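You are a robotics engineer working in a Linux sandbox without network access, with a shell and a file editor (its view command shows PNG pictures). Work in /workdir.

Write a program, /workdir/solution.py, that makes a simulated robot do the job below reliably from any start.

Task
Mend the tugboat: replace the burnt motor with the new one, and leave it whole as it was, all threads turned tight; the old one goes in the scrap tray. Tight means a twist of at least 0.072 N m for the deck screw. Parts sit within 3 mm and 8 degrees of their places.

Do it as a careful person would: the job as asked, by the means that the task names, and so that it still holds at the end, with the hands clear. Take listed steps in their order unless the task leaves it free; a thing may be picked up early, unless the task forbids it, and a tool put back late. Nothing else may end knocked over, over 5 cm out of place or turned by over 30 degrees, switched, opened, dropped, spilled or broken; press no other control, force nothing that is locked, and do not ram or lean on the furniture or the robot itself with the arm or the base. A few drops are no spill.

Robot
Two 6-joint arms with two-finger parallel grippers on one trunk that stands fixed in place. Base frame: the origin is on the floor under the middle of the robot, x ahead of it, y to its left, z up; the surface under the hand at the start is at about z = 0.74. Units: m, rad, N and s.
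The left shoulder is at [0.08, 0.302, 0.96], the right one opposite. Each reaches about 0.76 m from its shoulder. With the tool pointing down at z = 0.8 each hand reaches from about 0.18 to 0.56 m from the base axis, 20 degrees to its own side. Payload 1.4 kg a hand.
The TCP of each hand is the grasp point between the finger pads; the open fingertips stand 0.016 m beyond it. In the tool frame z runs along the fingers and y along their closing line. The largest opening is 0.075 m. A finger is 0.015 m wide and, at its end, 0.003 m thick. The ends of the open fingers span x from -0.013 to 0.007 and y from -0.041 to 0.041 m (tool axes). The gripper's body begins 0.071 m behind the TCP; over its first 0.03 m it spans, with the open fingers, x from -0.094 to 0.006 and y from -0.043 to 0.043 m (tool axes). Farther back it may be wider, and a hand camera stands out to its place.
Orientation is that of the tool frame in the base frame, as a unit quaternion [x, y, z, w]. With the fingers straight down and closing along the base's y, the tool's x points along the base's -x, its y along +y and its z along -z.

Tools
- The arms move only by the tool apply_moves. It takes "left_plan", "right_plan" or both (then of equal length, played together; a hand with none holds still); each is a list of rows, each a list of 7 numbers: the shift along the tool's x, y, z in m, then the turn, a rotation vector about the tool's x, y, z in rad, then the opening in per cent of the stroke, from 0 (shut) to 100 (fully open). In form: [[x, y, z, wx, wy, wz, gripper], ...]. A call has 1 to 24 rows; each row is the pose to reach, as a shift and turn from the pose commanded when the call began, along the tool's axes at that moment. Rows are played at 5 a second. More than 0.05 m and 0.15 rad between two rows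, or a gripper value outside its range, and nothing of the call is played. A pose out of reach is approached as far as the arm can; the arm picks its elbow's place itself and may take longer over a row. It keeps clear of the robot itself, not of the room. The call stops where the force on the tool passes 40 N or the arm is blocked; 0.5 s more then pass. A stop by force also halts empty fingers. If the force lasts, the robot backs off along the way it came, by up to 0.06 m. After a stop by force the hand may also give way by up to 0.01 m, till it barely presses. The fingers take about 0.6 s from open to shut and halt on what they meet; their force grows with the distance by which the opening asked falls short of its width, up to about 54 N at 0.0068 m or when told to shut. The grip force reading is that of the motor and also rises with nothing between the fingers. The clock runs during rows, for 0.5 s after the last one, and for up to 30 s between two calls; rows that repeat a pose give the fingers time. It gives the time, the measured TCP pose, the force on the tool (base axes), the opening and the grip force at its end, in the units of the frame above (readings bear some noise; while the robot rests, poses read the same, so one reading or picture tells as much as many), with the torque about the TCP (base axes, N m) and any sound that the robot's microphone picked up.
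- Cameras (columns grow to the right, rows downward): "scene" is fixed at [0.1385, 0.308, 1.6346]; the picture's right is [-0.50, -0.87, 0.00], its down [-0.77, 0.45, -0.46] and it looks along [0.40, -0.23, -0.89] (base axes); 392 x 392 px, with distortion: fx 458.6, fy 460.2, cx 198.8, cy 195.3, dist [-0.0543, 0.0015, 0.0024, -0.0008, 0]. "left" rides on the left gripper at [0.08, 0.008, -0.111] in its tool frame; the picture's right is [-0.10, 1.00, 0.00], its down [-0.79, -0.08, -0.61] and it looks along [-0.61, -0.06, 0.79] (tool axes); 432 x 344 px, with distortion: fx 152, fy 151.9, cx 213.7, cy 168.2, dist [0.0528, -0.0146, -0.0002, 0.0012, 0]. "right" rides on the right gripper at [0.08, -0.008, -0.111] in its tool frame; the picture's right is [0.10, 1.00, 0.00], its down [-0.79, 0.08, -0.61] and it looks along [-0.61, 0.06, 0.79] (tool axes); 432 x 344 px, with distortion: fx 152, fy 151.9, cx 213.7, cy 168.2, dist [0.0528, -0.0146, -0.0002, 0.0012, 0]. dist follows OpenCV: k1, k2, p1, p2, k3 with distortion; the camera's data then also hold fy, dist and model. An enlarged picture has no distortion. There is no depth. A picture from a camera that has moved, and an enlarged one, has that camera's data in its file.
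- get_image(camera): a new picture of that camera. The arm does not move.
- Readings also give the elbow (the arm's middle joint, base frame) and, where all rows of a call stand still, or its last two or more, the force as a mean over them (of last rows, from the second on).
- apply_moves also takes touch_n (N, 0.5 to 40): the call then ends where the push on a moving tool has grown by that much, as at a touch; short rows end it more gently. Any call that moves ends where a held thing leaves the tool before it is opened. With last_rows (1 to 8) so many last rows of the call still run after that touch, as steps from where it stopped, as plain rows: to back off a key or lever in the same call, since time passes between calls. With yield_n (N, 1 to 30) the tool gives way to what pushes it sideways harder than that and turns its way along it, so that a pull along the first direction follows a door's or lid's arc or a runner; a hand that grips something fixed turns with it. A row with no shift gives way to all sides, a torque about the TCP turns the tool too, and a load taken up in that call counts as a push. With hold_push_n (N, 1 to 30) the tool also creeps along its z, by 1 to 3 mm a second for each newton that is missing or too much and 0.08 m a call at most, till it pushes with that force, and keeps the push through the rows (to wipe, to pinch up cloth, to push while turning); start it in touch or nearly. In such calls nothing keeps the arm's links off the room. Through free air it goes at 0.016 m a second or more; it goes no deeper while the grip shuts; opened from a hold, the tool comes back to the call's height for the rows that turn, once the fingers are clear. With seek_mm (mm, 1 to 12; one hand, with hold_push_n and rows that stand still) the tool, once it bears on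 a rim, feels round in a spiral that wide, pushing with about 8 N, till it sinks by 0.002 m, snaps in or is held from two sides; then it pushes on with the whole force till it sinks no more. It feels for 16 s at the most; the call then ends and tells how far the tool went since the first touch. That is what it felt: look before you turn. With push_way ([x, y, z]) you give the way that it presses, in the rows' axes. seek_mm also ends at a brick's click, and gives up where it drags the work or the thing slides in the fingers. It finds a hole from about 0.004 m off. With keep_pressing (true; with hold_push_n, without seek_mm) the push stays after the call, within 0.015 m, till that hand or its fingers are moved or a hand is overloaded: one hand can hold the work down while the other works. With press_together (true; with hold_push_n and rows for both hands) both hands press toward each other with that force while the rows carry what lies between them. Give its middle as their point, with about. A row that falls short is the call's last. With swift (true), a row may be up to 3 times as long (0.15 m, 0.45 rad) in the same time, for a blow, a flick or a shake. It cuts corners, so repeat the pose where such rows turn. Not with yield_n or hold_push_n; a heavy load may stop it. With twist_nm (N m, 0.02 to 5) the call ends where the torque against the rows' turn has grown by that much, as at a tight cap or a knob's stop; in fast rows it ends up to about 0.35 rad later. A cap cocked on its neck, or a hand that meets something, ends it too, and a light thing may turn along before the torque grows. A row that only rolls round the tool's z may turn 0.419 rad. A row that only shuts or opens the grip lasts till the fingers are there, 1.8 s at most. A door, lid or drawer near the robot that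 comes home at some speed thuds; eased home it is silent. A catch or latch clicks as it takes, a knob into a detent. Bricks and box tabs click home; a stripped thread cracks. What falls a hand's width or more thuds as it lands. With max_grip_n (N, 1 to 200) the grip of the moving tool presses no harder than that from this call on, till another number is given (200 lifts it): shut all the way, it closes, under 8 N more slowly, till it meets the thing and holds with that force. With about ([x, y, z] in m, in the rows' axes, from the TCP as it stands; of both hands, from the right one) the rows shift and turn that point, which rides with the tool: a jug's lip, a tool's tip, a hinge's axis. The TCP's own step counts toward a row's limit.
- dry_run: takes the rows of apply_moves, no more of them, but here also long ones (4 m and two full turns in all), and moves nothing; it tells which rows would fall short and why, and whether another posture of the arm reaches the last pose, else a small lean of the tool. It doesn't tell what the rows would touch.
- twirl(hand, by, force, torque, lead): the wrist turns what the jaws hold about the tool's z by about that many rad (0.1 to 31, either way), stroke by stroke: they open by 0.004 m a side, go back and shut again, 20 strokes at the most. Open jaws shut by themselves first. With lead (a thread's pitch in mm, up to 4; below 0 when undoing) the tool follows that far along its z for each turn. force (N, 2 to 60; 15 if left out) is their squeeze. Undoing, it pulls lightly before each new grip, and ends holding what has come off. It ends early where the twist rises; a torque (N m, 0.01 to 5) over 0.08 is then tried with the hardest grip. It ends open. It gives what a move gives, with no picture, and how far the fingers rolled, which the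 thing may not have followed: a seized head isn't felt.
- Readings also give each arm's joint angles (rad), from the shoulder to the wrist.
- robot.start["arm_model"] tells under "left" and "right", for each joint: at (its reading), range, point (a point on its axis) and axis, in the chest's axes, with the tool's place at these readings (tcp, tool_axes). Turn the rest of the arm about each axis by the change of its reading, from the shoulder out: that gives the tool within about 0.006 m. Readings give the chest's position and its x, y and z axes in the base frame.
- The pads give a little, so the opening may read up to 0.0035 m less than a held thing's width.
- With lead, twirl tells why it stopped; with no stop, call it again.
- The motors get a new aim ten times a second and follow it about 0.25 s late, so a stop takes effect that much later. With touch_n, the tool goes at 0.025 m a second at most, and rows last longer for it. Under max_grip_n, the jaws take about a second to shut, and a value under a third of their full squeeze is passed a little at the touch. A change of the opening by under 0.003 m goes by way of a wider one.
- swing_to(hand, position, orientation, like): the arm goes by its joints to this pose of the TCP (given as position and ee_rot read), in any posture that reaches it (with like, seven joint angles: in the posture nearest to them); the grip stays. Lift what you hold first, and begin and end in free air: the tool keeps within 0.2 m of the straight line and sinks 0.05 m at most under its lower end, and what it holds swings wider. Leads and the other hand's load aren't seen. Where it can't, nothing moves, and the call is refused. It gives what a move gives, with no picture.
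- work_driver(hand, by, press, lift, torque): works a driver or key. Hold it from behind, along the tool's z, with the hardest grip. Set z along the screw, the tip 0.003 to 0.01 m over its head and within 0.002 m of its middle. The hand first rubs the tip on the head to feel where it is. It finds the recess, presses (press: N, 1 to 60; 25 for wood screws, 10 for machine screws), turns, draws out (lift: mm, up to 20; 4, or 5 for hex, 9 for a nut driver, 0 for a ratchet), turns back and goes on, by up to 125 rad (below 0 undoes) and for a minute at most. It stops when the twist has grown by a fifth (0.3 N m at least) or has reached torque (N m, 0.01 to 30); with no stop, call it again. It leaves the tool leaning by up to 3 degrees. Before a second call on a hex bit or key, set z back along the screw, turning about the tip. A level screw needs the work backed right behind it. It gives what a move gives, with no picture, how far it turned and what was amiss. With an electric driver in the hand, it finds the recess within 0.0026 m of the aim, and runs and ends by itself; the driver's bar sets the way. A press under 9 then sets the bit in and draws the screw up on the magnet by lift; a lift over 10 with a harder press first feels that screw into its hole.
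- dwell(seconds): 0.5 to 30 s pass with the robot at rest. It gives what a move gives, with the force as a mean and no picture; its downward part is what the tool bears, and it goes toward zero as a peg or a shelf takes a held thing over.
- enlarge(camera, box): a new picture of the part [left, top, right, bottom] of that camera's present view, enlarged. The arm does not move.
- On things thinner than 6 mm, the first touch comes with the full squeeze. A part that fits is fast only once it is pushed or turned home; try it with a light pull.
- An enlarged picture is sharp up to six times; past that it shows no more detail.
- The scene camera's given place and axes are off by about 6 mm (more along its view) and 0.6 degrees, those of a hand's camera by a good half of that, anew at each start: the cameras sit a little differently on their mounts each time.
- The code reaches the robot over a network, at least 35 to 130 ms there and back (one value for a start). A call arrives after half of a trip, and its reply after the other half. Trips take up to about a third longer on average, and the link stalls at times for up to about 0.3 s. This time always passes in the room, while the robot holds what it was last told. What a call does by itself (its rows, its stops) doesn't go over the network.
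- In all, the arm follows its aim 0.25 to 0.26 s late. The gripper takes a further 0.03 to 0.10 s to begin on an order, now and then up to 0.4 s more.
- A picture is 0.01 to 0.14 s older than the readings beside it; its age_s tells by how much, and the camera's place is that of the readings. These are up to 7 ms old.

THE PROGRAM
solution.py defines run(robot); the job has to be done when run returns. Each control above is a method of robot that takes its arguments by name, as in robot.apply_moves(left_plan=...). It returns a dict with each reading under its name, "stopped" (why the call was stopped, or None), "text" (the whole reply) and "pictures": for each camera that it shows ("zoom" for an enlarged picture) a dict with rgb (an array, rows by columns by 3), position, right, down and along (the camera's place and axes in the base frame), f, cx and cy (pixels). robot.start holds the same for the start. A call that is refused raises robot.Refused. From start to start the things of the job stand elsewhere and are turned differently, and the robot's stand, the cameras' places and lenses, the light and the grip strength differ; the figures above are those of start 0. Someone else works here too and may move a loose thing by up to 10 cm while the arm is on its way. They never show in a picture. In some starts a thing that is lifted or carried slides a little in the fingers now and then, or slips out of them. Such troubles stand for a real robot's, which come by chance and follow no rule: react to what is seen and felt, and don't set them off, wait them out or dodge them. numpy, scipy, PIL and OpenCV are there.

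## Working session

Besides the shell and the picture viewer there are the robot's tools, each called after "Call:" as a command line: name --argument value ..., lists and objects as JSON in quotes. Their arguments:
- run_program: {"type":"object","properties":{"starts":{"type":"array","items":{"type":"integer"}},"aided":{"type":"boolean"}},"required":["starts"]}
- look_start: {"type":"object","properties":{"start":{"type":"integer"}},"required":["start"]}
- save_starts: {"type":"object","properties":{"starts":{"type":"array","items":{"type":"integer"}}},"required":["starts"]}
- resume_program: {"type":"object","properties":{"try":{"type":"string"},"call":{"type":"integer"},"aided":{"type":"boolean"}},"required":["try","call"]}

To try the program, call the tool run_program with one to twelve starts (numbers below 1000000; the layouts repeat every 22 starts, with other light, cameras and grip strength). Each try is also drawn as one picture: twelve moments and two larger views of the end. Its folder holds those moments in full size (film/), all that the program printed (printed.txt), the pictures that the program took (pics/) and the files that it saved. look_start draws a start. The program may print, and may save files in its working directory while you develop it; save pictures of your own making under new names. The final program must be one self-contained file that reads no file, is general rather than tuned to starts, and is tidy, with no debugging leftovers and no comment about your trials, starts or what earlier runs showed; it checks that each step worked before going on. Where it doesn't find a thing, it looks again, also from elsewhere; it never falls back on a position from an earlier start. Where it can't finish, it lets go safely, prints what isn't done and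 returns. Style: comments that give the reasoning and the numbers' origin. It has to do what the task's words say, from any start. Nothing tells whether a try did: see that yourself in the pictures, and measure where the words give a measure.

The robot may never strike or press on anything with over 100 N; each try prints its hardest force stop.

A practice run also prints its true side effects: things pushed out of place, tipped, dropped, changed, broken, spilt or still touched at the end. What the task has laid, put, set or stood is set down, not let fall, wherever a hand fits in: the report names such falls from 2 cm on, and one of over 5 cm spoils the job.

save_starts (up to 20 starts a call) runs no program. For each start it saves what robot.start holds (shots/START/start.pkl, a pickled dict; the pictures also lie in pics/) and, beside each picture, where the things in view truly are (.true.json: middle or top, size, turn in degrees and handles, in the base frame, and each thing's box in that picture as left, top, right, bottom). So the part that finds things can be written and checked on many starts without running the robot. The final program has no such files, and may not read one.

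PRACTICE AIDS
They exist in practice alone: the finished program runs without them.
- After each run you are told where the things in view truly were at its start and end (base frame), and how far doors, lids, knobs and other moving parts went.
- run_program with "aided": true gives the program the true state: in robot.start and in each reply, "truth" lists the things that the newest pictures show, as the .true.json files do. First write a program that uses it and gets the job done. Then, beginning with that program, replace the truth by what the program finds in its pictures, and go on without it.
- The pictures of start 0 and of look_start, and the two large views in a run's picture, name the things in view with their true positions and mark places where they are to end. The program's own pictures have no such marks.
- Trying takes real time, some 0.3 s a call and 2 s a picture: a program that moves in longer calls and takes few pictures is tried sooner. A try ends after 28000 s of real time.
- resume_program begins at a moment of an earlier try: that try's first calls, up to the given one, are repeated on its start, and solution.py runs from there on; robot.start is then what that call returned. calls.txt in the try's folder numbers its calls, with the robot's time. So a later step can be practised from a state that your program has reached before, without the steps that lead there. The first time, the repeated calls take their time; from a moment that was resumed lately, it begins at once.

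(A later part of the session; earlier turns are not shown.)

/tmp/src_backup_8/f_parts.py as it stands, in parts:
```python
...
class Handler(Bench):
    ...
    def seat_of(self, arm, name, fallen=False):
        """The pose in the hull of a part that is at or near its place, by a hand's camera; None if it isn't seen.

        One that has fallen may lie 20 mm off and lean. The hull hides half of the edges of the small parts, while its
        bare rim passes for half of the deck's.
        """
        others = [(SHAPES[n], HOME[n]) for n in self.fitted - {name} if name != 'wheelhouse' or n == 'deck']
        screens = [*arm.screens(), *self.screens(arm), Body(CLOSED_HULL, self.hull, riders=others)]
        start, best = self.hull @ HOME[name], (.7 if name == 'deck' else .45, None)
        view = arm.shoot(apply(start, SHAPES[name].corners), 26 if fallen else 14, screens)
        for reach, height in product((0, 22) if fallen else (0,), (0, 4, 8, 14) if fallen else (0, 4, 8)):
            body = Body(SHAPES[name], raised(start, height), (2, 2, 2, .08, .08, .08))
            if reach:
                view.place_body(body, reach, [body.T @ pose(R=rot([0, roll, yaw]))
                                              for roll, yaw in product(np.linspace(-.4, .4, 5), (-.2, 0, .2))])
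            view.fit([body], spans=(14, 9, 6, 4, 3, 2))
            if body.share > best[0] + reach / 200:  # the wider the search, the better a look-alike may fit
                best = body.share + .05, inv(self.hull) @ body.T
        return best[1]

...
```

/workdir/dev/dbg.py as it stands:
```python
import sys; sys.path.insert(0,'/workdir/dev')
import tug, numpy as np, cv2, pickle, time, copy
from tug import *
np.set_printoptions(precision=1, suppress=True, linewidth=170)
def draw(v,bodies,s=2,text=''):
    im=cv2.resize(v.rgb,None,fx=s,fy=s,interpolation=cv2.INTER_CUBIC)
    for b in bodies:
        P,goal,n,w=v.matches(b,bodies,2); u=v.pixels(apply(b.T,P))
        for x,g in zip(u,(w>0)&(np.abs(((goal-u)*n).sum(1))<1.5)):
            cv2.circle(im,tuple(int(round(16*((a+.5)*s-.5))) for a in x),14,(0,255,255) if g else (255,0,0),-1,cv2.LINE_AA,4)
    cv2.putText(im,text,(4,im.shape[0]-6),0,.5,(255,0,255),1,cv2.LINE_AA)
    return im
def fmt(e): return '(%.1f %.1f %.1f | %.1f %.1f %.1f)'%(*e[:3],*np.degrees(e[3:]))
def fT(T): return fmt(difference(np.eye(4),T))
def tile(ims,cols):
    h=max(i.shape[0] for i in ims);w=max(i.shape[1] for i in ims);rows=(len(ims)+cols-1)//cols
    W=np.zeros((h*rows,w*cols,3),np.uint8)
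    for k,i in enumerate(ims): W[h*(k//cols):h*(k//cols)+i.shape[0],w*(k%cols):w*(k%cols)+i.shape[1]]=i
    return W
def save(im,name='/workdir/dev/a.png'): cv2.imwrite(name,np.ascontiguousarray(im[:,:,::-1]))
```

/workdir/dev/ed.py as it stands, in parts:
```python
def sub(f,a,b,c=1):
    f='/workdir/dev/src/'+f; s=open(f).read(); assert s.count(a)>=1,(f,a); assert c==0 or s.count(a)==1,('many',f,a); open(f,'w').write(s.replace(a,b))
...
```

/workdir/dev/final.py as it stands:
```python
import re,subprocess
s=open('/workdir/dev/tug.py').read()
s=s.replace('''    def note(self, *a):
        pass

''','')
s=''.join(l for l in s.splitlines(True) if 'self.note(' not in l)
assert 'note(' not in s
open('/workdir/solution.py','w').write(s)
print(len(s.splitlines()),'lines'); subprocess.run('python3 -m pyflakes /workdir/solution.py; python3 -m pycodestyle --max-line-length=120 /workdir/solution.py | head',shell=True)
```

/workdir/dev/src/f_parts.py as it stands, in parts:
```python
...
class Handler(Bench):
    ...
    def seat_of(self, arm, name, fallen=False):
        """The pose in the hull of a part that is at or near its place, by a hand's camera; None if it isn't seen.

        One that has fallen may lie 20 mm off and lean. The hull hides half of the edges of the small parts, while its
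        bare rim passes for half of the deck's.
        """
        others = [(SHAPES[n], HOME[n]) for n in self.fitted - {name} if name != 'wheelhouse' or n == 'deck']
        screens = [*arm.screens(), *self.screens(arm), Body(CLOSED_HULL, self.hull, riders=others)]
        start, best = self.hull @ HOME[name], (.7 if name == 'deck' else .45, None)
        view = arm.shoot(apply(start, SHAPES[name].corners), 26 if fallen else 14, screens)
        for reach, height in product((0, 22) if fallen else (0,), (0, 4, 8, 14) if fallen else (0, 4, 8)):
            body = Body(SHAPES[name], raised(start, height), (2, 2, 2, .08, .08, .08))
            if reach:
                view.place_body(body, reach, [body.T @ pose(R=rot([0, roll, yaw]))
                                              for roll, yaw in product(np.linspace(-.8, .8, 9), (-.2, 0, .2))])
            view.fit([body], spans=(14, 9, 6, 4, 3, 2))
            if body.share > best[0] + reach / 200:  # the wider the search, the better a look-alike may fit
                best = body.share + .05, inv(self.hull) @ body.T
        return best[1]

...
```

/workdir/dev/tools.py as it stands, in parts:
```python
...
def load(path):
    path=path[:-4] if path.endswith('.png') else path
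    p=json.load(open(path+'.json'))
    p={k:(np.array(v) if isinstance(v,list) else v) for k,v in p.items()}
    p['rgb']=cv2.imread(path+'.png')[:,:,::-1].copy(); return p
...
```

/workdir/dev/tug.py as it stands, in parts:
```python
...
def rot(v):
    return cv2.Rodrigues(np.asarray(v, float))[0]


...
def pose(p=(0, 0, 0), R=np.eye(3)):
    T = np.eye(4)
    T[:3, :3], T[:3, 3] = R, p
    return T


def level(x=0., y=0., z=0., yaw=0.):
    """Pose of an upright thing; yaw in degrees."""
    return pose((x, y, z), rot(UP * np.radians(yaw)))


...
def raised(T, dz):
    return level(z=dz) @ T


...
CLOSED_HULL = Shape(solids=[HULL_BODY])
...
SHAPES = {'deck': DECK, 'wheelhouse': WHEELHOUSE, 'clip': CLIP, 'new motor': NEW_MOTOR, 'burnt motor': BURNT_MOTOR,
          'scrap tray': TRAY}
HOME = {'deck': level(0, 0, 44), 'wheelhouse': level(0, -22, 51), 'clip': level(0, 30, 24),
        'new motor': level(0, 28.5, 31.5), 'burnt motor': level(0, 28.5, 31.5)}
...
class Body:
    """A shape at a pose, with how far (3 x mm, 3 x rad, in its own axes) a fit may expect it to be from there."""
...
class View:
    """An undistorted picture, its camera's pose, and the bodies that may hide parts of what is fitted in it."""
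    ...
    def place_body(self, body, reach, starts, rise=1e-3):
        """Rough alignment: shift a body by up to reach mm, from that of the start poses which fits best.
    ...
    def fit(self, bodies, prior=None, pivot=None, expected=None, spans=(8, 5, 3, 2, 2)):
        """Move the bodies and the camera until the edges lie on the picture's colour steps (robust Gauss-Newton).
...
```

```bash
cd /workdir/dev; cat > /tmp/t_roll.py <<'EOF'
import sys; sys.path.insert(0,'/workdir/dev')
from dbg import *
def test(path,name):
    rgb,f,c,cam,Ts=pickle.load(open(path,'rb'))
    view=View({'rgb':rgb,'f':f,'cx':c[0],'cy':c[1]},cam,[Body(CLOSED_HULL,np.eye(4))])
    out=[]; t=time.time()
    for height,roll in product((0,4,8,14),(0,.3,-.3,.6,-.6)):
        body=Body(SHAPES[name],raised(HOME[name],height)@pose(R=rot([0,roll,0])),(2,2,2,.08,.08,.08))
        view.place_body(body,22,[level(*body.T[:3,3],yaw)@pose(R=body.T[:3,:3]) for yaw in (-12,0,12)])
        view.fit([body],spans=(14,9,6,4,3,2))
        out.append((round(body.share,2),height,roll,body.seen,fT(body.T)))
    print(path[-25:],name,'%.1fs'%(time.time()-t))
    for o in sorted(out)[::-1][:3]: print('    ',o)
test('/workdir/runs/066_start65/v075.pkl','new motor')
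test('/workdir/runs/067_start65/v007.pkl','new motor')
test('/workdir/runs/065_start64/v055.pkl','burnt motor')
test('/workdir/runs/065_start60/v017.pkl','wheelhouse')
test('/workdir/runs/065_start62/v017.pkl','wheelhouse')
test('/workdir/runs/065_start59/v050.pkl','clip')
test('/workdir/runs/065_start58/v044.pkl','deck')
print('absent parts')
test('/workdir/runs/065_start64/v055.pkl','clip')
test('/workdir/runs/065_start64/v055.pkl','new motor')
test('/workdir/runs/065_start59/v050.pkl','new motor')
test('/workdir/runs/067_start65/v007.pkl','clip')
test('/workdir/runs/067_start65/v007.pkl','burnt motor')
test('/workdir/runs/065_start58/v044.pkl','wheelhouse')
test('/workdir/runs/064_start58/v125.pkl','deck')
test('/workdir/runs/064_start65/v129.pkl','deck')
EOF
python3 /tmp/t_roll.py; awk '/ recover$/{f=1} f&&/^      v/{print} /take_off|\.find|fetch|undo/{f=0}' ../runs/065_start65/log.txt | head -10 | cut -c1-120
```

```text
runs/066_start65/v075.pkl new motor 0.9s
     (0.61, 4, -0.6, 101, '(-2.2 29.5 35.5 | -5.2 -36.5 16.1)')
     (0.59, 0, -0.6, 101, '(-2.1 30.4 33.3 | -4.9 -35.6 15.8)')
     (0.53, 8, -0.6, 101, '(-2.4 28.3 39.0 | -3.8 -37.0 15.9)')
runs/067_start65/v007.pkl new motor 0.9s
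     (0.53, 8, -0.6, 101, '(-2.3 28.5 39.2 | -3.5 -36.9 15.9)')
     (0.44, 0, 0, 105, '(-1.8 31.4 30.8 | -5.1 0.4 13.9)')
     (0.43, 8, -0.3, 103, '(-2.2 28.8 38.4 | -5.9 -19.5 14.9)')
runs/065_start64/v055.pkl burnt motor 0.7s
     (0.88, 4, 0, 72, '(-1.3 26.9 35.0 | -0.8 0.1 1.0)')
     (0.83, 8, 0, 72, '(-1.3 26.1 37.8 | 2.2 -1.1 0.5)')
     (0.83, 4, -0.3, 72, '(-1.3 26.9 34.8 | 0.9 -17.3 1.4)')
runs/065_start60/v017.pkl wheelhouse 1.2s
     (0.91, 0, 0.6, 129, '(7.7 -22.9 54.9 | 0.9 21.2 -4.6)')
     (0.91, 0, 0.3, 129, '(7.7 -22.9 55.5 | 0.9 21.0 -4.7)')
     (0.9, 8, 0.6, 128, '(7.7 -23.1 57.3 | 1.0 21.0 -4.6)')
runs/065_start62/v017.pkl wheelhouse 1.3s
     (0.88, 4, 0.3, 115, '(3.7 -27.7 53.4 | 0.6 6.0 -7.8)')
     (0.85, 0, 0.3, 115, '(3.6 -27.7 52.6 | 0.6 6.0 -7.7)')
     (0.83, 8, 0.3, 114, '(3.8 -27.9 55.3 | 0.5 5.9 -7.5)')
runs/065_start59/v050.pkl clip 0.8s
     (0.85, 0, 0, 96, '(-1.8 29.5 26.7 | 1.9 -0.3 -0.8)')
     (0.84, 4, 0, 96, '(-1.8 28.9 27.7 | 1.3 -0.3 -0.9)')
     (0.8, 8, 0, 96, '(-1.7 27.6 29.0 | -1.0 -0.7 -1.1)')
runs/065_start58/v044.pkl deck 1.0s
     (0.99, 14, 0.3, 189, '(2.6 -1.2 57.7 | -7.8 7.5 0.0)')
     (0.96, 14, 0, 189, '(2.9 -1.0 57.5 | -8.0 7.1 -0.2)')
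     (0.93, 8, 0.3, 189, '(3.5 -1.1 56.7 | -7.7 6.9 0.1)')
absent parts
runs/065_start64/v055.pkl clip 0.8s
     (0.25, 14, 0.6, 83, '(12.3 10.4 38.1 | 4.7 33.7 -9.6)')
     (0.24, 0, -0.3, 83, '(18.7 11.0 23.8 | -0.8 -15.6 -12.2)')
     (0.23, 8, 0.3, 82, '(15.9 9.4 31.8 | -0.5 16.6 0.0)')
runs/065_start64/v055.pkl new motor 0.8s
     (0.57, 8, 0, 108, '(-1.3 25.3 40.5 | -6.3 1.7 0.8)')
     (0.55, 14, 0, 108, '(-1.4 24.2 45.0 | -5.7 2.7 0.8)')
     (0.51, 4, 0, 106, '(-1.1 26.3 35.9 | -7.5 0.5 0.8)')
runs/065_start59/v050.pkl new motor 0.9s
     (0.47, 0, 0, 106, '(-1.6 26.8 32.1 | -1.5 0.3 -0.1)')
     (0.44, 4, 0, 106, '(-1.7 25.9 34.4 | -1.5 -0.1 -0.2)')
     (0.39, 8, 0, 104, '(-1.9 23.3 39.4 | -4.0 -0.5 -0.6)')
runs/067_start65/v007.pkl clip 0.8s
     (0.31, 14, 0.6, 86, '(1.5 12.7 38.0 | -1.4 35.2 0.7)')
     (0.27, 8, 0.6, 84, '(2.6 16.1 31.6 | 7.5 36.9 -6.2)')
     (0.26, 0, 0, 89, '(-16.6 14.3 24.1 | -1.0 3.7 -0.3)')
runs/067_start65/v007.pkl burnt motor 0.5s
     (0.61, 8, 0.6, 72, '(-1.9 26.1 39.6 | -3.6 33.9 14.5)')
     (0.54, 8, 0.3, 72, '(-1.9 25.7 39.8 | -2.1 16.9 14.2)')
     (0.53, 4, 0.6, 72, '(-2.1 27.4 35.9 | -3.7 33.4 13.3)')
runs/065_start58/v044.pkl wheelhouse 0.7s
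     (0.64, 0, -0.6, 106, '(11.8 -14.6 51.2 | -2.4 -34.3 4.0)')
     (0.49, 4, -0.6, 105, '(8.2 -13.6 54.9 | -1.6 -33.8 1.4)')
     (0.45, 0, 0.3, 134, '(-3.3 -15.5 49.3 | -4.1 26.1 2.3)')
runs/064_start58/v125.pkl deck 0.7s
     (0.4, 4, 0, 189, '(-6.4 -2.9 46.9 | 1.0 3.2 -0.4)')
     (0.38, 0, 0, 189, '(-3.9 1.5 44.0 | 0.6 1.6 -0.8)')
     (0.33, 8, 0, 189, '(-9.9 -2.9 51.0 | 2.2 5.5 0.2)')
runs/064_start65/v129.pkl deck 1.1s
     (0.52, 4, 0, 188, '(-7.2 -0.9 47.9 | 5.3 2.3 3.0)')
     (0.47, 8, 0, 189, '(-10.5 3.1 52.1 | 4.0 3.9 2.1)')
     (0.46, 0, 0, 190, '(-3.9 0.8 44.2 | 3.5 -0.1 1.8)')
      v51 94/115 109/121 cam (0.0 -0.1 0.5 | -0.0 -0.0 0.1) body (-1.2 -0.2 0.1 | -0.0 0.0 -0.7)
      v52 18/72 cam (-0.0 -0.0 0.0 | -0.0 0.0 -0.0) body (-0.8 28.8 31.5 | 0.2 0.1 -0.8)
      v53 13/72 cam (0.0 0.0 0.0 | 0.0 -0.0 -0.0) body (-1.1 28.0 35.5 | -0.2 0.1 -0.2)
      v54 12/72 cam (0.0 0.0 0.0 | 0.0 -0.0 -0.0) body (-1.5 26.9 38.9 | -0.5 -0.1 -0.0)
      v55 16/72 cam (-0.0 -0.0 -0.0 | -0.0 0.0 0.0) body (1.2 29.6 46.7 | 0.1 0.2 -0.9)
      v56 18/72 cam (-0.0 0.0 0.0 | 0.0 0.0 0.0) body (-8.2 51.5 31.0 | 0.1 -23.0 2.4)
      v57 23/72 cam (0.0 -0.0 0.0 | -0.0 -0.0 -0.0) body (-9.3 51.2 35.6 | 0.1 -22.8 5.9)
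      v58 24/72 cam (-0.0 0.0 -0.0 | 0.0 -0.0 -0.0) body (-9.2 46.9 39.6 | 0.3 -22.0 4.5)
      v59 23/72 cam (0.0 0.0 -0.0 | 0.0 -0.0 -0.0) body (-9.3 44.2 45.7 | 0.2 -22.7 1.2)
```

```bash
cd /workdir/dev; python3 - <<'EOF'
from ed import *
sub('f_parts.py','np.linspace(-.8, .8, 9), (-.2, 0, .2))])','np.linspace(-.4, .4, 5), (-.2, 0, .2))])')
EOF
./build.sh; python3 final.py; cp ../solution.py final_v3.py; diff final_v2.py final_v3.py; grep -n -i -E "trial|start [0-9]|earlier run|debug|truth|open\(|pickle" final_v3.py
```

```text
1819 lines
893c893
<                     [(SHAPES[name], HOME[name]) for name in parts])
---
>                     [(SHAPES[name], self.crooked.get(name, HOME[name])) for name in parts])
1435c1435,1438
<         """Pull a part straight up off the boat with the left hand; against a snap fit the right one keeps the boat."""
---
>         """Pull a part straight up off the boat with the left hand; against a snap fit the right one keeps the boat.
> 
>         Returns whether the boat is then seen to have stayed in its stand.
>         """
1436a1440,1441
>         if miss(seat, HOME[name])[1] > 20 or self.ease(arm, grip, seat) < .03:  # the hand cannot lean like the part
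>             seat = tool_at(apply(seat, grip.place), HOME[name][:3, :3], grip.place)
1458c1463
<         self.look(arm)
---
>         return self.look(arm) or self.look(arm)
1460,1461c1465,1470
<     def seat_of(self, arm, name):
<         """The pose in the hull of a part that is at or near its place, by a hand's camera; None if it isn't seen."""
---
>     def seat_of(self, arm, name, fallen=False):
>         """The pose in the hull of a part that is at or near its place, by a hand's camera; None if it isn't seen.
> 
>         One that has fallen may lie 20 mm off and lean. The hull hides half of the edges of the small parts, while its
>         bare rim passes for half of the deck's.
>         """
1464,1466c1473,1475
<         start, best = self.hull @ HOME[name], (.45, None)
<         view = arm.shoot(apply(start, SHAPES[name].corners), 14, screens)
<         for height in (0, 4, 8):
---
>         start, best = self.hull @ HOME[name], (.7 if name == 'deck' else .45, None)
>         view = arm.shoot(apply(start, SHAPES[name].corners), 26 if fallen else 14, screens)
>         for reach, height in product((0, 22) if fallen else (0,), (0, 4, 8, 14) if fallen else (0, 4, 8)):
1467a1477,1479
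>             if reach:
>                 view.place_body(body, reach, [body.T @ pose(R=rot([0, roll, yaw]))
>                                               for roll, yaw in product(np.linspace(-.4, .4, 5), (-.2, 0, .2))])
1469c1481
<             if body.share > best[0]:
---
>             if body.share > best[0] + reach / 200:  # the wider the search, the better a look-alike may fit
1523a1536
>         self.engaged = set(SCREWS)  # those that may be in their threads
1526c1539
<         self.missing = None  # a part that has slipped out and is not yet found
---
>         self.missing = None  # a part that has slipped out and is not yet found, and where the fingers then were
1623a1637
>                     self.engaged.discard(screw)
1668a1683,1695
>     def take_off(self, name):
>         """The deck needs both screws free. If the hull comes up with it, they are not, and all is set back down."""
>         arm = self.left
>         while name == 'deck' and self.engaged:
>             self.undo(min(self.engaged))
>         if not super().take_off(name) and name == 'deck':
>             arm.move(self.hull @ HOME[name] @ arm.grip.pose, 2, free=False)
>             arm.press(2)
>             arm.release()
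>             self.fitted.add(name)
>             self.engaged = set(SCREWS)
>             raise Failed('the hull comes up with the deck')
> 
1721c1748
<                 self.missing = arm.load[0]
---
>                 self.missing = arm.load[0], apply(arm.true, TIP)
1726,1727c1753
<         name, arm = self.missing, self.left
<         if name is None:
---
>         if self.missing is None:
1729,1731c1755,1759
<         self.travel(arm, raised(self.hull @ HOME[name] @ self.home_ways(name)[0][1].pose, self.HOVER), 54)
<         self.look(arm)
<         seat = self.seat_of(arm, name)
---
>         (name, place), arm, seat = self.missing, self.left, None
>         if (np.abs(place[:2]) < STAND.corners[:, :2].max(0) + 10).all():
>             self.travel(arm, raised(self.hull @ HOME[name] @ self.home_ways(name)[0][1].pose, self.HOVER), 54)
>             self.look(arm)
>             seat = self.seat_of(arm, name, True)
1734a1763,1765
>         elif name == 'deck' and miss(seat, HOME[name])[0] < 2.7:  # back in its seat, its screws may catch their threads
>             self.fitted.add(name)
>             self.engaged = set(SCREWS)
python3.13: No module named pyflakes
python3.13: No module named pycodestyle
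```

Call:
run_program --starts '[66,67,68,70,71,73,74,75,77,79,91,94]'

```text
start 66: the program ran to its end; ended at 1207 s after 654 calls; force stops 0; side effects: none; picture: runs/068_start66/film.png
truly, at the start (base frame, m): tugboat hull middle [0.415, 0.176, 0.775], turned -90.0 degrees; new motor middle [0.506, 0.098, 0.748], turned 62.0 degrees; boat deck middle [0.415, 0.176, 0.805], turned -90.0 degrees; wheelhouse middle [0.415, 0.154, 0.808], turned -90.0 degrees; scrap tray top [0.48, -0.028, 0.744], turned -88.0 degrees; cross screwdriver middle [0.303, 0.042, 0.755], turned -109.0 degrees; scrap tray middle [0.48, -0.028, 0.752], turned -88.0 degrees; screw tray middle [0.525, 0.38, 0.746], turned -90.0 degrees; tugboat leaflet middle [0.707, 0.152, 0.873], turned -99.0 degrees
truly, at the end (base frame, m): tugboat hull middle [0.416, 0.175, 0.775], turned -89.0 degrees; boat deck middle [0.416, 0.174, 0.805], turned -88.0 degrees; deck screw middle [0.424, 0.245, 0.789], turned -45.0 degrees; wheelhouse middle [0.417, 0.153, 0.808], turned -88.0 degrees; burnt motor middle [0.48, -0.028, 0.752], turned -36.0 degrees; scrap tray top [0.48, -0.028, 0.744], turned -88.0 degrees; screw tray middle [0.525, 0.38, 0.746], turned -90.0 degrees; scrap tray middle [0.48, -0.028, 0.752], turned -88.0 degrees; cross screwdriver middle [0.303, 0.042, 0.755], turned -109.0 degrees
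The new motor sits 0.3 mm and 1.0 degrees from its place.
The clip has snapped home.
The deck sits 0.2 mm and 0.7 degrees from its place.
The aft screw is tight at 0.21 N m.
The fore screw is tight at 0.15 N m.
The wheelhouse has snapped home.
The tugboat is mended.

start 67: the program ran to its end; ended at 1224 s after 682 calls; force stops 0; side effects: none; picture: runs/068_start67/film.png
truly, at the start (base frame, m): tugboat hull middle [0.515, 0.176, 0.775], turned -90.0 degrees; new motor middle [0.66, 0.178, 0.748], turned 5.0 degrees; boat deck middle [0.515, 0.176, 0.805], turned -90.0 degrees; wheelhouse middle [0.515, 0.154, 0.808], turned -90.0 degrees; scrap tray top [0.574, -0.04, 0.744], turned 73.0 degrees; cross screwdriver middle [0.408, 0.034, 0.755], turned -80.0 degrees; scrap tray middle [0.574, -0.04, 0.752], turned 73.0 degrees; screw tray middle [0.625, 0.38, 0.746], turned -90.0 degrees
truly, at the end (base frame, m): tugboat hull middle [0.516, 0.175, 0.775], turned -90.0 degrees; new motor middle [0.515, 0.209, 0.772], turned 90.0 degrees; boat deck middle [0.516, 0.175, 0.805], turned -89.0 degrees; deck screw middle [0.524, 0.245, 0.789], turned -22.0 degrees; wheelhouse middle [0.516, 0.153, 0.808], turned -88.0 degrees; burnt motor middle [0.574, -0.04, 0.752], turned -33.0 degrees; scrap tray top [0.574, -0.04, 0.744], turned 73.0 degrees; cross screwdriver middle [0.408, 0.034, 0.755], turned -80.0 degrees; screw tray middle [0.625, 0.38, 0.746], turned -90.0 degrees
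The new motor sits 0.6 mm and 1.9 degrees from its place.
The clip has snapped home.
The deck sits 1.1 mm and 0.6 degrees from its place.
The aft screw is tight at 0.14 N m.
The fore screw is tight at 0.17 N m.
The wheelhouse has snapped home.
The tugboat is mended.

start 68: the program ran to its end; ended at 1338 s after 687 calls; force stops 0; side effects: none; picture: runs/068_start68/film.png
truly, at the start (base frame, m): tugboat hull middle [0.515, 0.076, 0.775], turned -90.0 degrees; new motor middle [0.366, 0.026, 0.748], turned -60.0 degrees; boat deck middle [0.515, 0.076, 0.805], turned -90.0 degrees; wheelhouse middle [0.515, 0.054, 0.808], turned -90.0 degrees; scrap tray top [0.581, -0.134, 0.744], turned -10.0 degrees; cross screwdriver middle [0.428, -0.18, 0.755], turned -64.0 degrees; screw tray middle [0.625, 0.28, 0.746], turned -90.0 degrees; scrap tray middle [0.581, -0.134, 0.752], turned -10.0 degrees
truly, at the end (base frame, m): tugboat hull middle [0.516, 0.075, 0.775], turned -89.0 degrees; new motor middle [0.516, 0.109, 0.772], turned 91.0 degrees; boat deck middle [0.516, 0.075, 0.805], turned -88.0 degrees; deck screw middle [0.524, 0.145, 0.789], turned -21.0 degrees; wheelhouse middle [0.517, 0.053, 0.808], turned -87.0 degrees; burnt motor middle [0.576, -0.131, 0.752], turned 140.0 degrees; scrap tray top [0.581, -0.134, 0.744], turned -10.0 degrees; cross screwdriver middle [0.428, -0.18, 0.755], turned -64.0 degrees; scrap tray middle [0.581, -0.134, 0.752], turned -10.0 degrees
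The new motor sits 0.6 mm and 1.8 degrees from its place.
The clip has snapped home.
The deck sits 0.3 mm and 0.6 degrees from its place.
The aft screw is tight at 0.14 N m.
The fore screw is tight at 0.13 N m.
The wheelhouse has snapped home.
The tugboat is mended.

start 70: the program ran to its end; ended at 1320 s after 737 calls; force stops 0; side effects: none; picture: runs/068_start70/film.png
truly, at the start (base frame, m): tugboat hull middle [0.515, 0.126, 0.775], turned -90.0 degrees; new motor middle [0.383, 0.21, 0.748], turned -75.0 degrees; boat deck middle [0.515, 0.126, 0.805], turned -90.0 degrees; wheelhouse middle [0.515, 0.104, 0.808], turned -90.0 degrees; scrap tray top [0.526, -0.102, 0.744], turned -87.0 degrees; cross screwdriver middle [0.387, -0.067, 0.755], turned -80.0 degrees; scrap tray middle [0.526, -0.102, 0.752], turned -87.0 degrees
truly, at the end (base frame, m): tugboat hull middle [0.516, 0.125, 0.775], turned -90.0 degrees; new motor middle [0.516, 0.159, 0.772], turned 90.0 degrees; boat deck middle [0.516, 0.124, 0.805], turned -88.0 degrees; wheelhouse middle [0.516, 0.103, 0.808], turned -89.0 degrees; burnt motor middle [0.519, -0.096, 0.752], turned 140.0 degrees; scrap tray top [0.526, -0.102, 0.744], turned -87.0 degrees; cross screwdriver middle [0.387, -0.067, 0.755], turned -80.0 degrees; scrap tray middle [0.526, -0.102, 0.752], turned -87.0 degrees; screw tray middle [0.625, 0.33, 0.746], turned -90.0 degrees
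The new motor sits 0.4 mm and 0.4 degrees from its place.
The clip has snapped home.
The deck sits 0.1 mm and 0.7 degrees from its place.
The aft screw is tight at 0.13 N m.
The fore screw is tight at 0.14 N m.
The wheelhouse has snapped home.
The tugboat is mended.

start 71: the program ran to its end; ended at 1393 s after 784 calls; force stops 0; side effects: none; picture: runs/068_start71/film.png
truly, at the start (base frame, m): tugboat hull middle [0.515, 0.176, 0.775], turned -90.0 degrees; new motor middle [0.609, 0.101, 0.748], turned -106.0 degrees; boat deck middle [0.515, 0.176, 0.805], turned -90.0 degrees; wheelhouse middle [0.515, 0.154, 0.808], turned -90.0 degrees; scrap tray top [0.515, -0.032, 0.744], turned 136.0 degrees; cross screwdriver middle [0.393, -0.067, 0.755], turned -94.0 degrees; scrap tray middle [0.515, -0.032, 0.752], turned 136.0 degrees; screw tray middle [0.625, 0.38, 0.746], turned -90.0 degrees
truly, at the end (base frame, m): tugboat hull middle [0.516, 0.175, 0.775], turned -89.0 degrees; boat deck middle [0.516, 0.174, 0.805], turned -88.0 degrees; deck screw middle [0.524, 0.245, 0.789], turned -26.0 degrees; wheelhouse middle [0.516, 0.153, 0.808], turned -88.0 degrees; burnt motor middle [0.515, -0.032, 0.752], turned -36.0 degrees; scrap tray top [0.515, -0.032, 0.744], turned 136.0 degrees; cross screwdriver middle [0.393, -0.067, 0.755], turned -94.0 degrees; screw tray middle [0.625, 0.38, 0.746], turned -90.0 degrees; scrap tray middle [0.515, -0.032, 0.752], turned 136.0 degrees
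The new motor sits 0.7 mm and 0.9 degrees from its place.
The clip has snapped home.
The deck sits 0.5 mm and 0.8 degrees from its place.
The aft screw is tight at 0.15 N m.
The fore screw is tight at 0.15 N m.
The wheelhouse has snapped home.
The tugboat is mended.

start 73: the program ran to its end; ended at 1512 s after 798 calls; force stops 0; side effects: none; picture: runs/068_start73/film.png
truly, at the start (base frame, m): tugboat hull middle [0.515, 0.026, 0.775], turned -90.0 degrees; new motor middle [0.405, 0.022, 0.748], turned 171.0 degrees; boat deck middle [0.515, 0.026, 0.805], turned -90.0 degrees; wheelhouse middle [0.515, 0.004, 0.808], turned -90.0 degrees; scrap tray top [0.562, -0.193, 0.744], turned -64.0 degrees; cross screwdriver middle [0.363, -0.138, 0.755], turned -79.0 degrees; scrap tray middle [0.562, -0.193, 0.752], turned -64.0 degrees; screw tray middle [0.625, 0.23, 0.746], turned -90.0 degrees
truly, at the end (base frame, m): tugboat hull middle [0.516, 0.025, 0.775], turned -89.0 degrees; new motor middle [0.516, 0.058, 0.772], turned 90.0 degrees; boat deck middle [0.516, 0.024, 0.805], turned -88.0 degrees; wheelhouse middle [0.516, 0.003, 0.808], turned -89.0 degrees; burnt motor middle [0.551, -0.182, 0.752], turned 136.0 degrees; scrap tray top [0.562, -0.193, 0.744], turned -64.0 degrees; cross screwdriver middle [0.363, -0.138, 0.755], turned -79.0 degrees; scrap tray middle [0.562, -0.193, 0.752], turned -64.0 degrees
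The new motor sits 0.8 mm and 1.0 degrees from its place.
The clip has snapped home.
The deck sits 0.5 mm and 0.6 degrees from its place.
The aft screw is tight at 0.15 N m.
The fore screw is tight at 0.15 N m.
The wheelhouse has snapped home.
The tugboat is mended.

start 74: the program ran to its end; ended at 1314 s after 713 calls; force stops 0; side effects: none; picture: runs/068_start74/film.png
truly, at the start (base frame, m): tugboat hull middle [0.465, 0.176, 0.775], turned -90.0 degrees; new motor middle [0.557, 0.111, 0.748], turned -5.0 degrees; boat deck middle [0.465, 0.176, 0.805], turned -90.0 degrees; wheelhouse middle [0.465, 0.154, 0.808], turned -90.0 degrees; scrap tray top [0.551, -0.109, 0.744], turned 157.0 degrees; cross screwdriver middle [0.387, -0.123, 0.755], turned -100.0 degrees; scrap tray middle [0.551, -0.109, 0.752], turned 157.0 degrees; screw tray middle [0.575, 0.38, 0.746], turned -90.0 degrees
truly, at the end (base frame, m): tugboat hull middle [0.466, 0.175, 0.775], turned -89.0 degrees; boat deck middle [0.466, 0.175, 0.805], turned -87.0 degrees; deck screw middle [0.473, 0.245, 0.789], turned 17.0 degrees; wheelhouse middle [0.467, 0.153, 0.808], turned -88.0 degrees; burnt motor middle [0.543, -0.104, 0.752], turned 139.0 degrees; scrap tray top [0.551, -0.109, 0.744], turned 157.0 degrees; cross screwdriver middle [0.387, -0.123, 0.755], turned -100.0 degrees; screw tray middle [0.575, 0.38, 0.746], turned -90.0 degrees; scrap tray middle [0.551, -0.109, 0.752], turned 157.0 degrees
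The new motor sits 0.5 mm and 0.8 degrees from its place.
The clip has snapped home.
The deck sits 0.2 mm and 0.7 degrees from its place.
The aft screw is tight at 0.14 N m.
The fore screw is tight at 0.23 N m.
The wheelhouse has snapped home.
The tugboat is mended.

start 75: the program ran to its end; ended at 1217 s after 1150 calls; force stops 0; side effects: none; picture: runs/068_start75/film.png
truly, at the start (base frame, m): tugboat hull middle [0.415, 0.176, 0.775], turned -90.0 degrees; new motor middle [0.527, 0.048, 0.748], turned -148.0 degrees; boat deck middle [0.415, 0.176, 0.805], turned -90.0 degrees; wheelhouse middle [0.415, 0.154, 0.808], turned -90.0 degrees; scrap tray top [0.573, -0.073, 0.744], turned -135.0 degrees; cross screwdriver middle [0.362, -0.091, 0.755], turned -96.0 degrees; screw tray middle [0.525, 0.38, 0.746], turned -90.0 degrees; scrap tray middle [0.573, -0.073, 0.752], turned -135.0 degrees; tugboat leaflet middle [0.694, 0.265, 0.873], turned -92.0 degrees
truly, at the end (base frame, m): tugboat hull middle [0.414, 0.177, 0.775], turned -90.0 degrees; new motor middle [0.414, 0.211, 0.772], turned 93.0 degrees; boat deck middle [0.511, 0.211, 0.761], turned -91.0 degrees; blue cell middle [0.43, 0.159, 0.769], turned -90.0 degrees; motor clip middle [0.335, 0.297, 0.745], turned 91.0 degrees; wheelhouse middle [0.321, 0.212, 0.756], turned -90.0 degrees; burnt motor middle [0.557, -0.061, 0.752], turned 144.0 degrees; scrap tray top [0.574, -0.073, 0.744], turned -135.0 degrees; cross screwdriver middle [0.362, -0.091, 0.755], turned -96.0 degrees; screw tray middle [0.525, 0.38, 0.746], turned -90.0 degrees; scrap tray middle [0.574, -0.073, 0.752], turned -135.0 degrees
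The new motor sits 0.1 mm and 0.6 degrees from its place.
While trying to put the clip on: the clip is not to be seen standing on the table
While trying to put the clip on: the clip is not to be seen standing on the table
While trying to put the clip on: the clip is not to be seen standing on the table
While trying to put the clip on: the clip is not to be seen standing on the table
Not done: put the clip on; put the deck on; tighten the aft screw; tighten the fore screw; put the wheelhouse on; move the hands clear.

start 77: the program ran to its end; ended at 1253 s after 669 calls; force stops 0; side effects: none; picture: runs/068_start77/film.png
truly, at the start (base frame, m): tugboat hull middle [0.515, 0.176, 0.775], turned -90.0 degrees; new motor middle [0.531, -0.024, 0.748], turned 120.0 degrees; boat deck middle [0.515, 0.176, 0.805], turned -90.0 degrees; wheelhouse middle [0.515, 0.154, 0.808], turned -90.0 degrees; scrap tray top [0.633, -0.03, 0.744], turned 81.0 degrees; cross screwdriver middle [0.5, -0.194, 0.755], turned -91.0 degrees; screw tray middle [0.625, 0.38, 0.746], turned -90.0 degrees; scrap tray middle [0.633, -0.03, 0.752], turned 81.0 degrees
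truly, at the end (base frame, m): tugboat hull middle [0.516, 0.175, 0.775], turned -89.0 degrees; new motor middle [0.515, 0.208, 0.772], turned 91.0 degrees; boat deck middle [0.516, 0.174, 0.805], turned -88.0 degrees; deck screw middle [0.524, 0.245, 0.789], turned -17.0 degrees; wheelhouse middle [0.516, 0.153, 0.808], turned -88.0 degrees; burnt motor middle [0.613, -0.021, 0.752], turned 149.0 degrees; scrap tray top [0.633, -0.03, 0.744], turned 81.0 degrees; cross screwdriver middle [0.5, -0.194, 0.755], turned -91.0 degrees; screw tray middle [0.625, 0.38, 0.746], turned -90.0 degrees
The new motor sits 0.8 mm and 0.8 degrees from its place.
The clip has snapped home.
The deck sits 0.3 mm and 0.7 degrees from its place.
The aft screw is tight at 0.16 N m.
The fore screw is tight at 0.24 N m.
The wheelhouse has snapped home.
The tugboat is mended.

start 79: the program ran to its end; ended at 1293 s after 744 calls; force stops 0; side effects: none; picture: runs/068_start79/film.png
truly, at the start (base frame, m): tugboat hull middle [0.465, 0.026, 0.775], turned -90.0 degrees; new motor middle [0.376, -0.17, 0.748], turned -120.0 degrees; boat deck middle [0.465, 0.026, 0.805], turned -90.0 degrees; wheelhouse middle [0.465, 0.004, 0.808], turned -90.0 degrees; scrap tray top [0.528, -0.292, 0.744], turned 168.0 degrees; cross screwdriver middle [0.387, -0.314, 0.755], turned -79.0 degrees; scrap tray middle [0.528, -0.292, 0.752], turned 168.0 degrees; screw tray middle [0.575, 0.23, 0.746], turned -90.0 degrees
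truly, at the end (base frame, m): tugboat hull middle [0.466, 0.025, 0.775], turned -90.0 degrees; new motor middle [0.466, 0.059, 0.772], turned 90.0 degrees; boat deck middle [0.466, 0.024, 0.805], turned -89.0 degrees; wheelhouse middle [0.466, 0.003, 0.808], turned -88.0 degrees; burnt motor middle [0.53, -0.293, 0.752], turned -2.0 degrees; scrap tray top [0.528, -0.291, 0.744], turned 168.0 degrees; cross screwdriver middle [0.387, -0.314, 0.755], turned -79.0 degrees; scrap tray middle [0.528, -0.291, 0.752], turned 168.0 degrees; screw tray middle [0.575, 0.23, 0.746], turned -90.0 degrees
The new motor sits 0.9 mm and 1.2 degrees from its place.
The clip has snapped home.
The deck sits 0.4 mm and 0.7 degrees from its place.
The aft screw is tight at 0.20 N m.
The fore screw is tight at 0.22 N m.
The wheelhouse has snapped home.
The tugboat is mended.

start 91: the program ran to its end; ended at 1478 s after 806 calls; force stops 0; side effects: none; picture: runs/068_start91/film.png
truly, at the start (base frame, m): tugboat hull middle [0.465, 0.026, 0.775], turned -90.0 degrees; new motor middle [0.589, -0.247, 0.748], turned 83.0 degrees; boat deck middle [0.465, 0.026, 0.805], turned -90.0 degrees; wheelhouse middle [0.465, 0.004, 0.808], turned -90.0 degrees; scrap tray top [0.457, -0.22, 0.744], turned 42.0 degrees; cross screwdriver middle [0.315, -0.195, 0.755], turned -107.0 degrees; scrap tray middle [0.457, -0.22, 0.752], turned 42.0 degrees; screw tray middle [0.575, 0.23, 0.746], turned -90.0 degrees
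truly, at the end (base frame, m): tugboat hull middle [0.464, 0.025, 0.775], turned -91.0 degrees; new motor middle [0.465, 0.059, 0.772], turned 88.0 degrees; boat deck middle [0.464, 0.025, 0.805], turned -91.0 degrees; wheelhouse middle [0.464, 0.003, 0.808], turned -91.0 degrees; burnt motor middle [0.446, -0.207, 0.752], turned 128.0 degrees; scrap tray top [0.458, -0.221, 0.744], turned 42.0 degrees; cross screwdriver middle [0.315, -0.195, 0.755], turned -107.0 degrees; scrap tray middle [0.458, -0.221, 0.752], turned 42.0 degrees; screw tray middle [0.575, 0.23, 0.746], turned -90.0 degrees
While trying to put the new motor in: neither hand can take the new motor where it lies
While trying to put the new motor in: neither hand can take the new motor where it lies
The new motor sits 0.3 mm and 1.1 degrees from its place.
The clip has snapped home.
The deck sits 0.5 mm and 0.7 degrees from its place.
The aft screw is tight at 0.18 N m.
The fore screw is tight at 0.14 N m.
The wheelhouse has snapped home.
The tugboat is mended.

start 94: the program ran to its end; ended at 1560 s after 756 calls; force stops 0; side effects: none; picture: runs/068_start94/film.png
truly, at the start (base frame, m): tugboat hull middle [0.565, 0.176, 0.775], turned -90.0 degrees; new motor middle [0.481, 0.088, 0.748], turned -73.0 degrees; boat deck middle [0.565, 0.176, 0.805], turned -90.0 degrees; wheelhouse middle [0.565, 0.154, 0.808], turned -90.0 degrees; scrap tray top [0.555, -0.072, 0.744], turned -87.0 degrees; cross screwdriver middle [0.423, -0.049, 0.755], turned -110.0 degrees; scrap tray middle [0.555, -0.072, 0.752], turned -87.0 degrees
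truly, at the end (base frame, m): tugboat hull middle [0.564, 0.176, 0.775], turned -90.0 degrees; new motor middle [0.564, 0.21, 0.772], turned 90.0 degrees; boat deck middle [0.564, 0.176, 0.805], turned -89.0 degrees; wheelhouse middle [0.564, 0.154, 0.808], turned -89.0 degrees; burnt motor middle [0.537, -0.06, 0.752], turned 143.0 degrees; scrap tray top [0.556, -0.072, 0.744], turned -87.0 degrees; cross screwdriver middle [0.423, -0.049, 0.755], turned -110.0 degrees; scrap tray middle [0.556, -0.072, 0.752], turned -87.0 degrees
The new motor sits 1.7 mm and 3.9 degrees from its place.
The clip has snapped home.
The deck sits 0.2 mm and 0.7 degrees from its place.
The aft screw is tight at 0.26 N m.
The fore screw is tight at 0.16 N m.
The wheelhouse has snapped home.
The tugboat is mended.
```

```bash
cd /workdir; ls runs/068_start75 runs/068_start75/film; ls runs/068_start75/pics | wc -l; ls runs/068_start75/pics | sed -n '1,260p' | grep png | tr '\n' ' '; sed -n '225,330p' runs/068_start75/calls.txt | tr '\n' ';'
```

```text
runs/068_start75:
calls.txt
film
film.png
pics
printed.txt
solution.py

runs/068_start75/film:
00_0s.png
01_36s.png
02_85s.png
03_124s.png
04_202s.png
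05_284s.png
06_442s.png
07_605s.png
08_749s.png
09_879s.png
10_1082s.png
11_1217s.png
1212
000_left.png 000_right.png 000_scene.png 006_zoom.png 007_zoom.png 009_zoom.png 011_zoom.png 014_zoom.png 016_zoom.png 017_zoom.png 018_zoom.png 019_zoom.png 020_zoom.png 021_zoom.png 022_zoom.png 023_zoom.png 025_zoom.png 028_zoom.png 032_zoom.png 035_zoom.png 043_zoom.png 057_zoom.png 058_zoom.png 062_zoom.png 063_zoom.png 064_zoom.png 078_zoom.png 081_zoom.png 082_zoom.png 085_zoom.png 1000_zoom.png 1001_zoom.png 1004_zoom.png 1005_zoom.png 1006_zoom.png 1007_zoom.png 1008_zoom.png 1009_zoom.png 1011_zoom.png 1014_zoom.png 1015_zoom.png 1016_zoom.png 1017_zoom.png 1018_zoom.png 1019_zoom.png 1022_zoom.png 1023_zoom.png 1024_zoom.png 1025_zoom.png 1026_zoom.png 1027_zoom.png 1028_zoom.png 1029_zoom.png 1030_zoom.png 1031_zoom.png 1032_zoom.png 1033_zoom.png 1034_zoom.png 1035_zoom.png 1038_zoom.png 1039_zoom.png 1040_zoom.png 1041_zoom.png 1042_zoom.png 1043_zoom.png 1044_zoom.png 1047_zoom.png 1048_zoom.png 1049_zoom.png 1050_zoom.png 1051_zoom.png 1052_zoom.png 1053_zoom.png 1058_zoom.png 1059_zoom.png 1060_zoom.png 1061_zoom.png 1062_zoom.png 1063_zoom.png 1064_zoom.png 1067_zoom.png 1068_zoom.png 1069_zoom.png 1070_zoom.png 1071_zoom.png 1072_zoom.png 1073_zoom.png 1076_zoom.png 1077_zoom.png 1078_zoom.png 1079_zoom.png 1080_zoom.png 1081_zoom.png 1084_zoom.png 1085_zoom.png 1086_zoom.png 1087_zoom.png 1088_zoom.png 1089_zoom.png 1090_zoom.png 1091_zoom.png 1092_zoom.png 1094_zoom.png 1095_zoom.png 1096_zoom.png 1097_zoom.png 1098_zoom.png 1101_zoom.png 1102_zoom.png 1103_zoom.png 1104_zoom.png 1105_zoom.png 1106_zoom.png 1107_zoom.png 1110_zoom.png 1111_zoom.png 1112_zoom.png 1113_zoom.png 1114_zoom.png 1115_zoom.png 1116_zoom.png 1121_zoom.png 1122_zoom.png 1123_zoom.png 1124_zoom.png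 1125_zoom.png 1126_zoom.png 1127_zoom.png 1130_zoom.png 1131_zoom.png 225 419.7 s enlarge;226 421.9 s apply_moves;227 422.0 s enlarge;228 423.8 s apply_moves;229 425.0 s apply_moves;230 426.8 s apply_moves;231 428.5 s apply_moves;232 431.1 s apply_moves;233 431.1 s enlarge;234 431.2 s enlarge;235 432.1 s dry_run;236 434.7 s apply_moves;237 434.8 s enlarge;238 434.9 s enlarge;239 435.5 s enlarge;240 435.9 s dry_run;241 436.9 s apply_moves;242 439.5 s apply_moves;243 440.6 s apply_moves;244 441.8 s apply_moves;245 443.0 s apply_moves;246 443.8 s apply_moves;247 444.9 s apply_moves;248 447.1 s apply_moves;249 447.4 s dry_run;250 451.1 s apply_moves;251 451.2 s enlarge;252 452.0 s dry_run;253 456.6 s apply_moves;254 456.7 s enlarge;255 459.3 s apply_moves;256 459.4 s enlarge;257 461.3 s apply_moves;258 462.5 s apply_moves;259 464.1 s apply_moves;260 465.2 s apply_moves;261 466.9 s apply_moves;262 468.5 s apply_moves;263 468.6 s enlarge;264 470.4 s apply_moves;265 471.6 s apply_moves;266 473.4 s apply_moves;267 475.2 s apply_moves;268 476.2 s apply_moves;269 479.0 s apply_moves;270 481.1 s apply_moves;271 481.3 s dry_run;272 486.1 s apply_moves;273 486.2 s enlarge;274 486.3 s enlarge;275 487.1 s dry_run;276 490.1 s apply_moves;277 490.2 s enlarge;278 490.3 s enlarge;279 490.9 s enlarge;280 491.3 s dry_run;281 492.3 s apply_moves;282 494.9 s apply_moves;283 496.1 s apply_moves;284 497.2 s apply_moves;285 498.0 s apply_moves;286 499.2 s apply_moves;287 501.4 s apply_moves;288 501.6 s dry_run;289 503.9 s apply_moves;290 504.0 s enlarge;291 505.9 s apply_moves;292 505.9 s enlarge;293 507.6 s apply_moves;294 508.8 s apply_moves;295 510.6 s apply_moves;296 512.4 s apply_moves;297 514.9 s apply_moves;298 515.0 s enlarge;299 515.1 s enlarge;300 517.1 s dry_run;301 520.2 s apply_moves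;302 520.3 s enlarge;303 520.4 s enlarge;304 520.9 s enlarge;305 521.3 s dry_run;306 522.5 s apply_moves;307 525.1 s apply_moves;308 526.2 s apply_moves;309 527.4 s apply_moves;310 528.6 s apply_moves;311 529.4 s apply_moves;312 530.3 s apply_moves;313 532.5 s apply_moves;314 534.3 s dry_run;315 539.7 s apply_moves;316 541.6 s apply_moves;317 541.7 s enlarge;318 542.0 s enlarge;319 543.2 s apply_moves;320 544.7 s apply_moves;321 544.8 s enlarge;322 546.6 s apply_moves;323 548.4 s apply_moves;324 550.3 s apply_moves;325 552.5 s apply_moves;326 552.6 s enlarge;327 554.3 s dry_run;328 555.2 s apply_moves;329 555.3 s enlarge;330 555.4 s enlarge;
```

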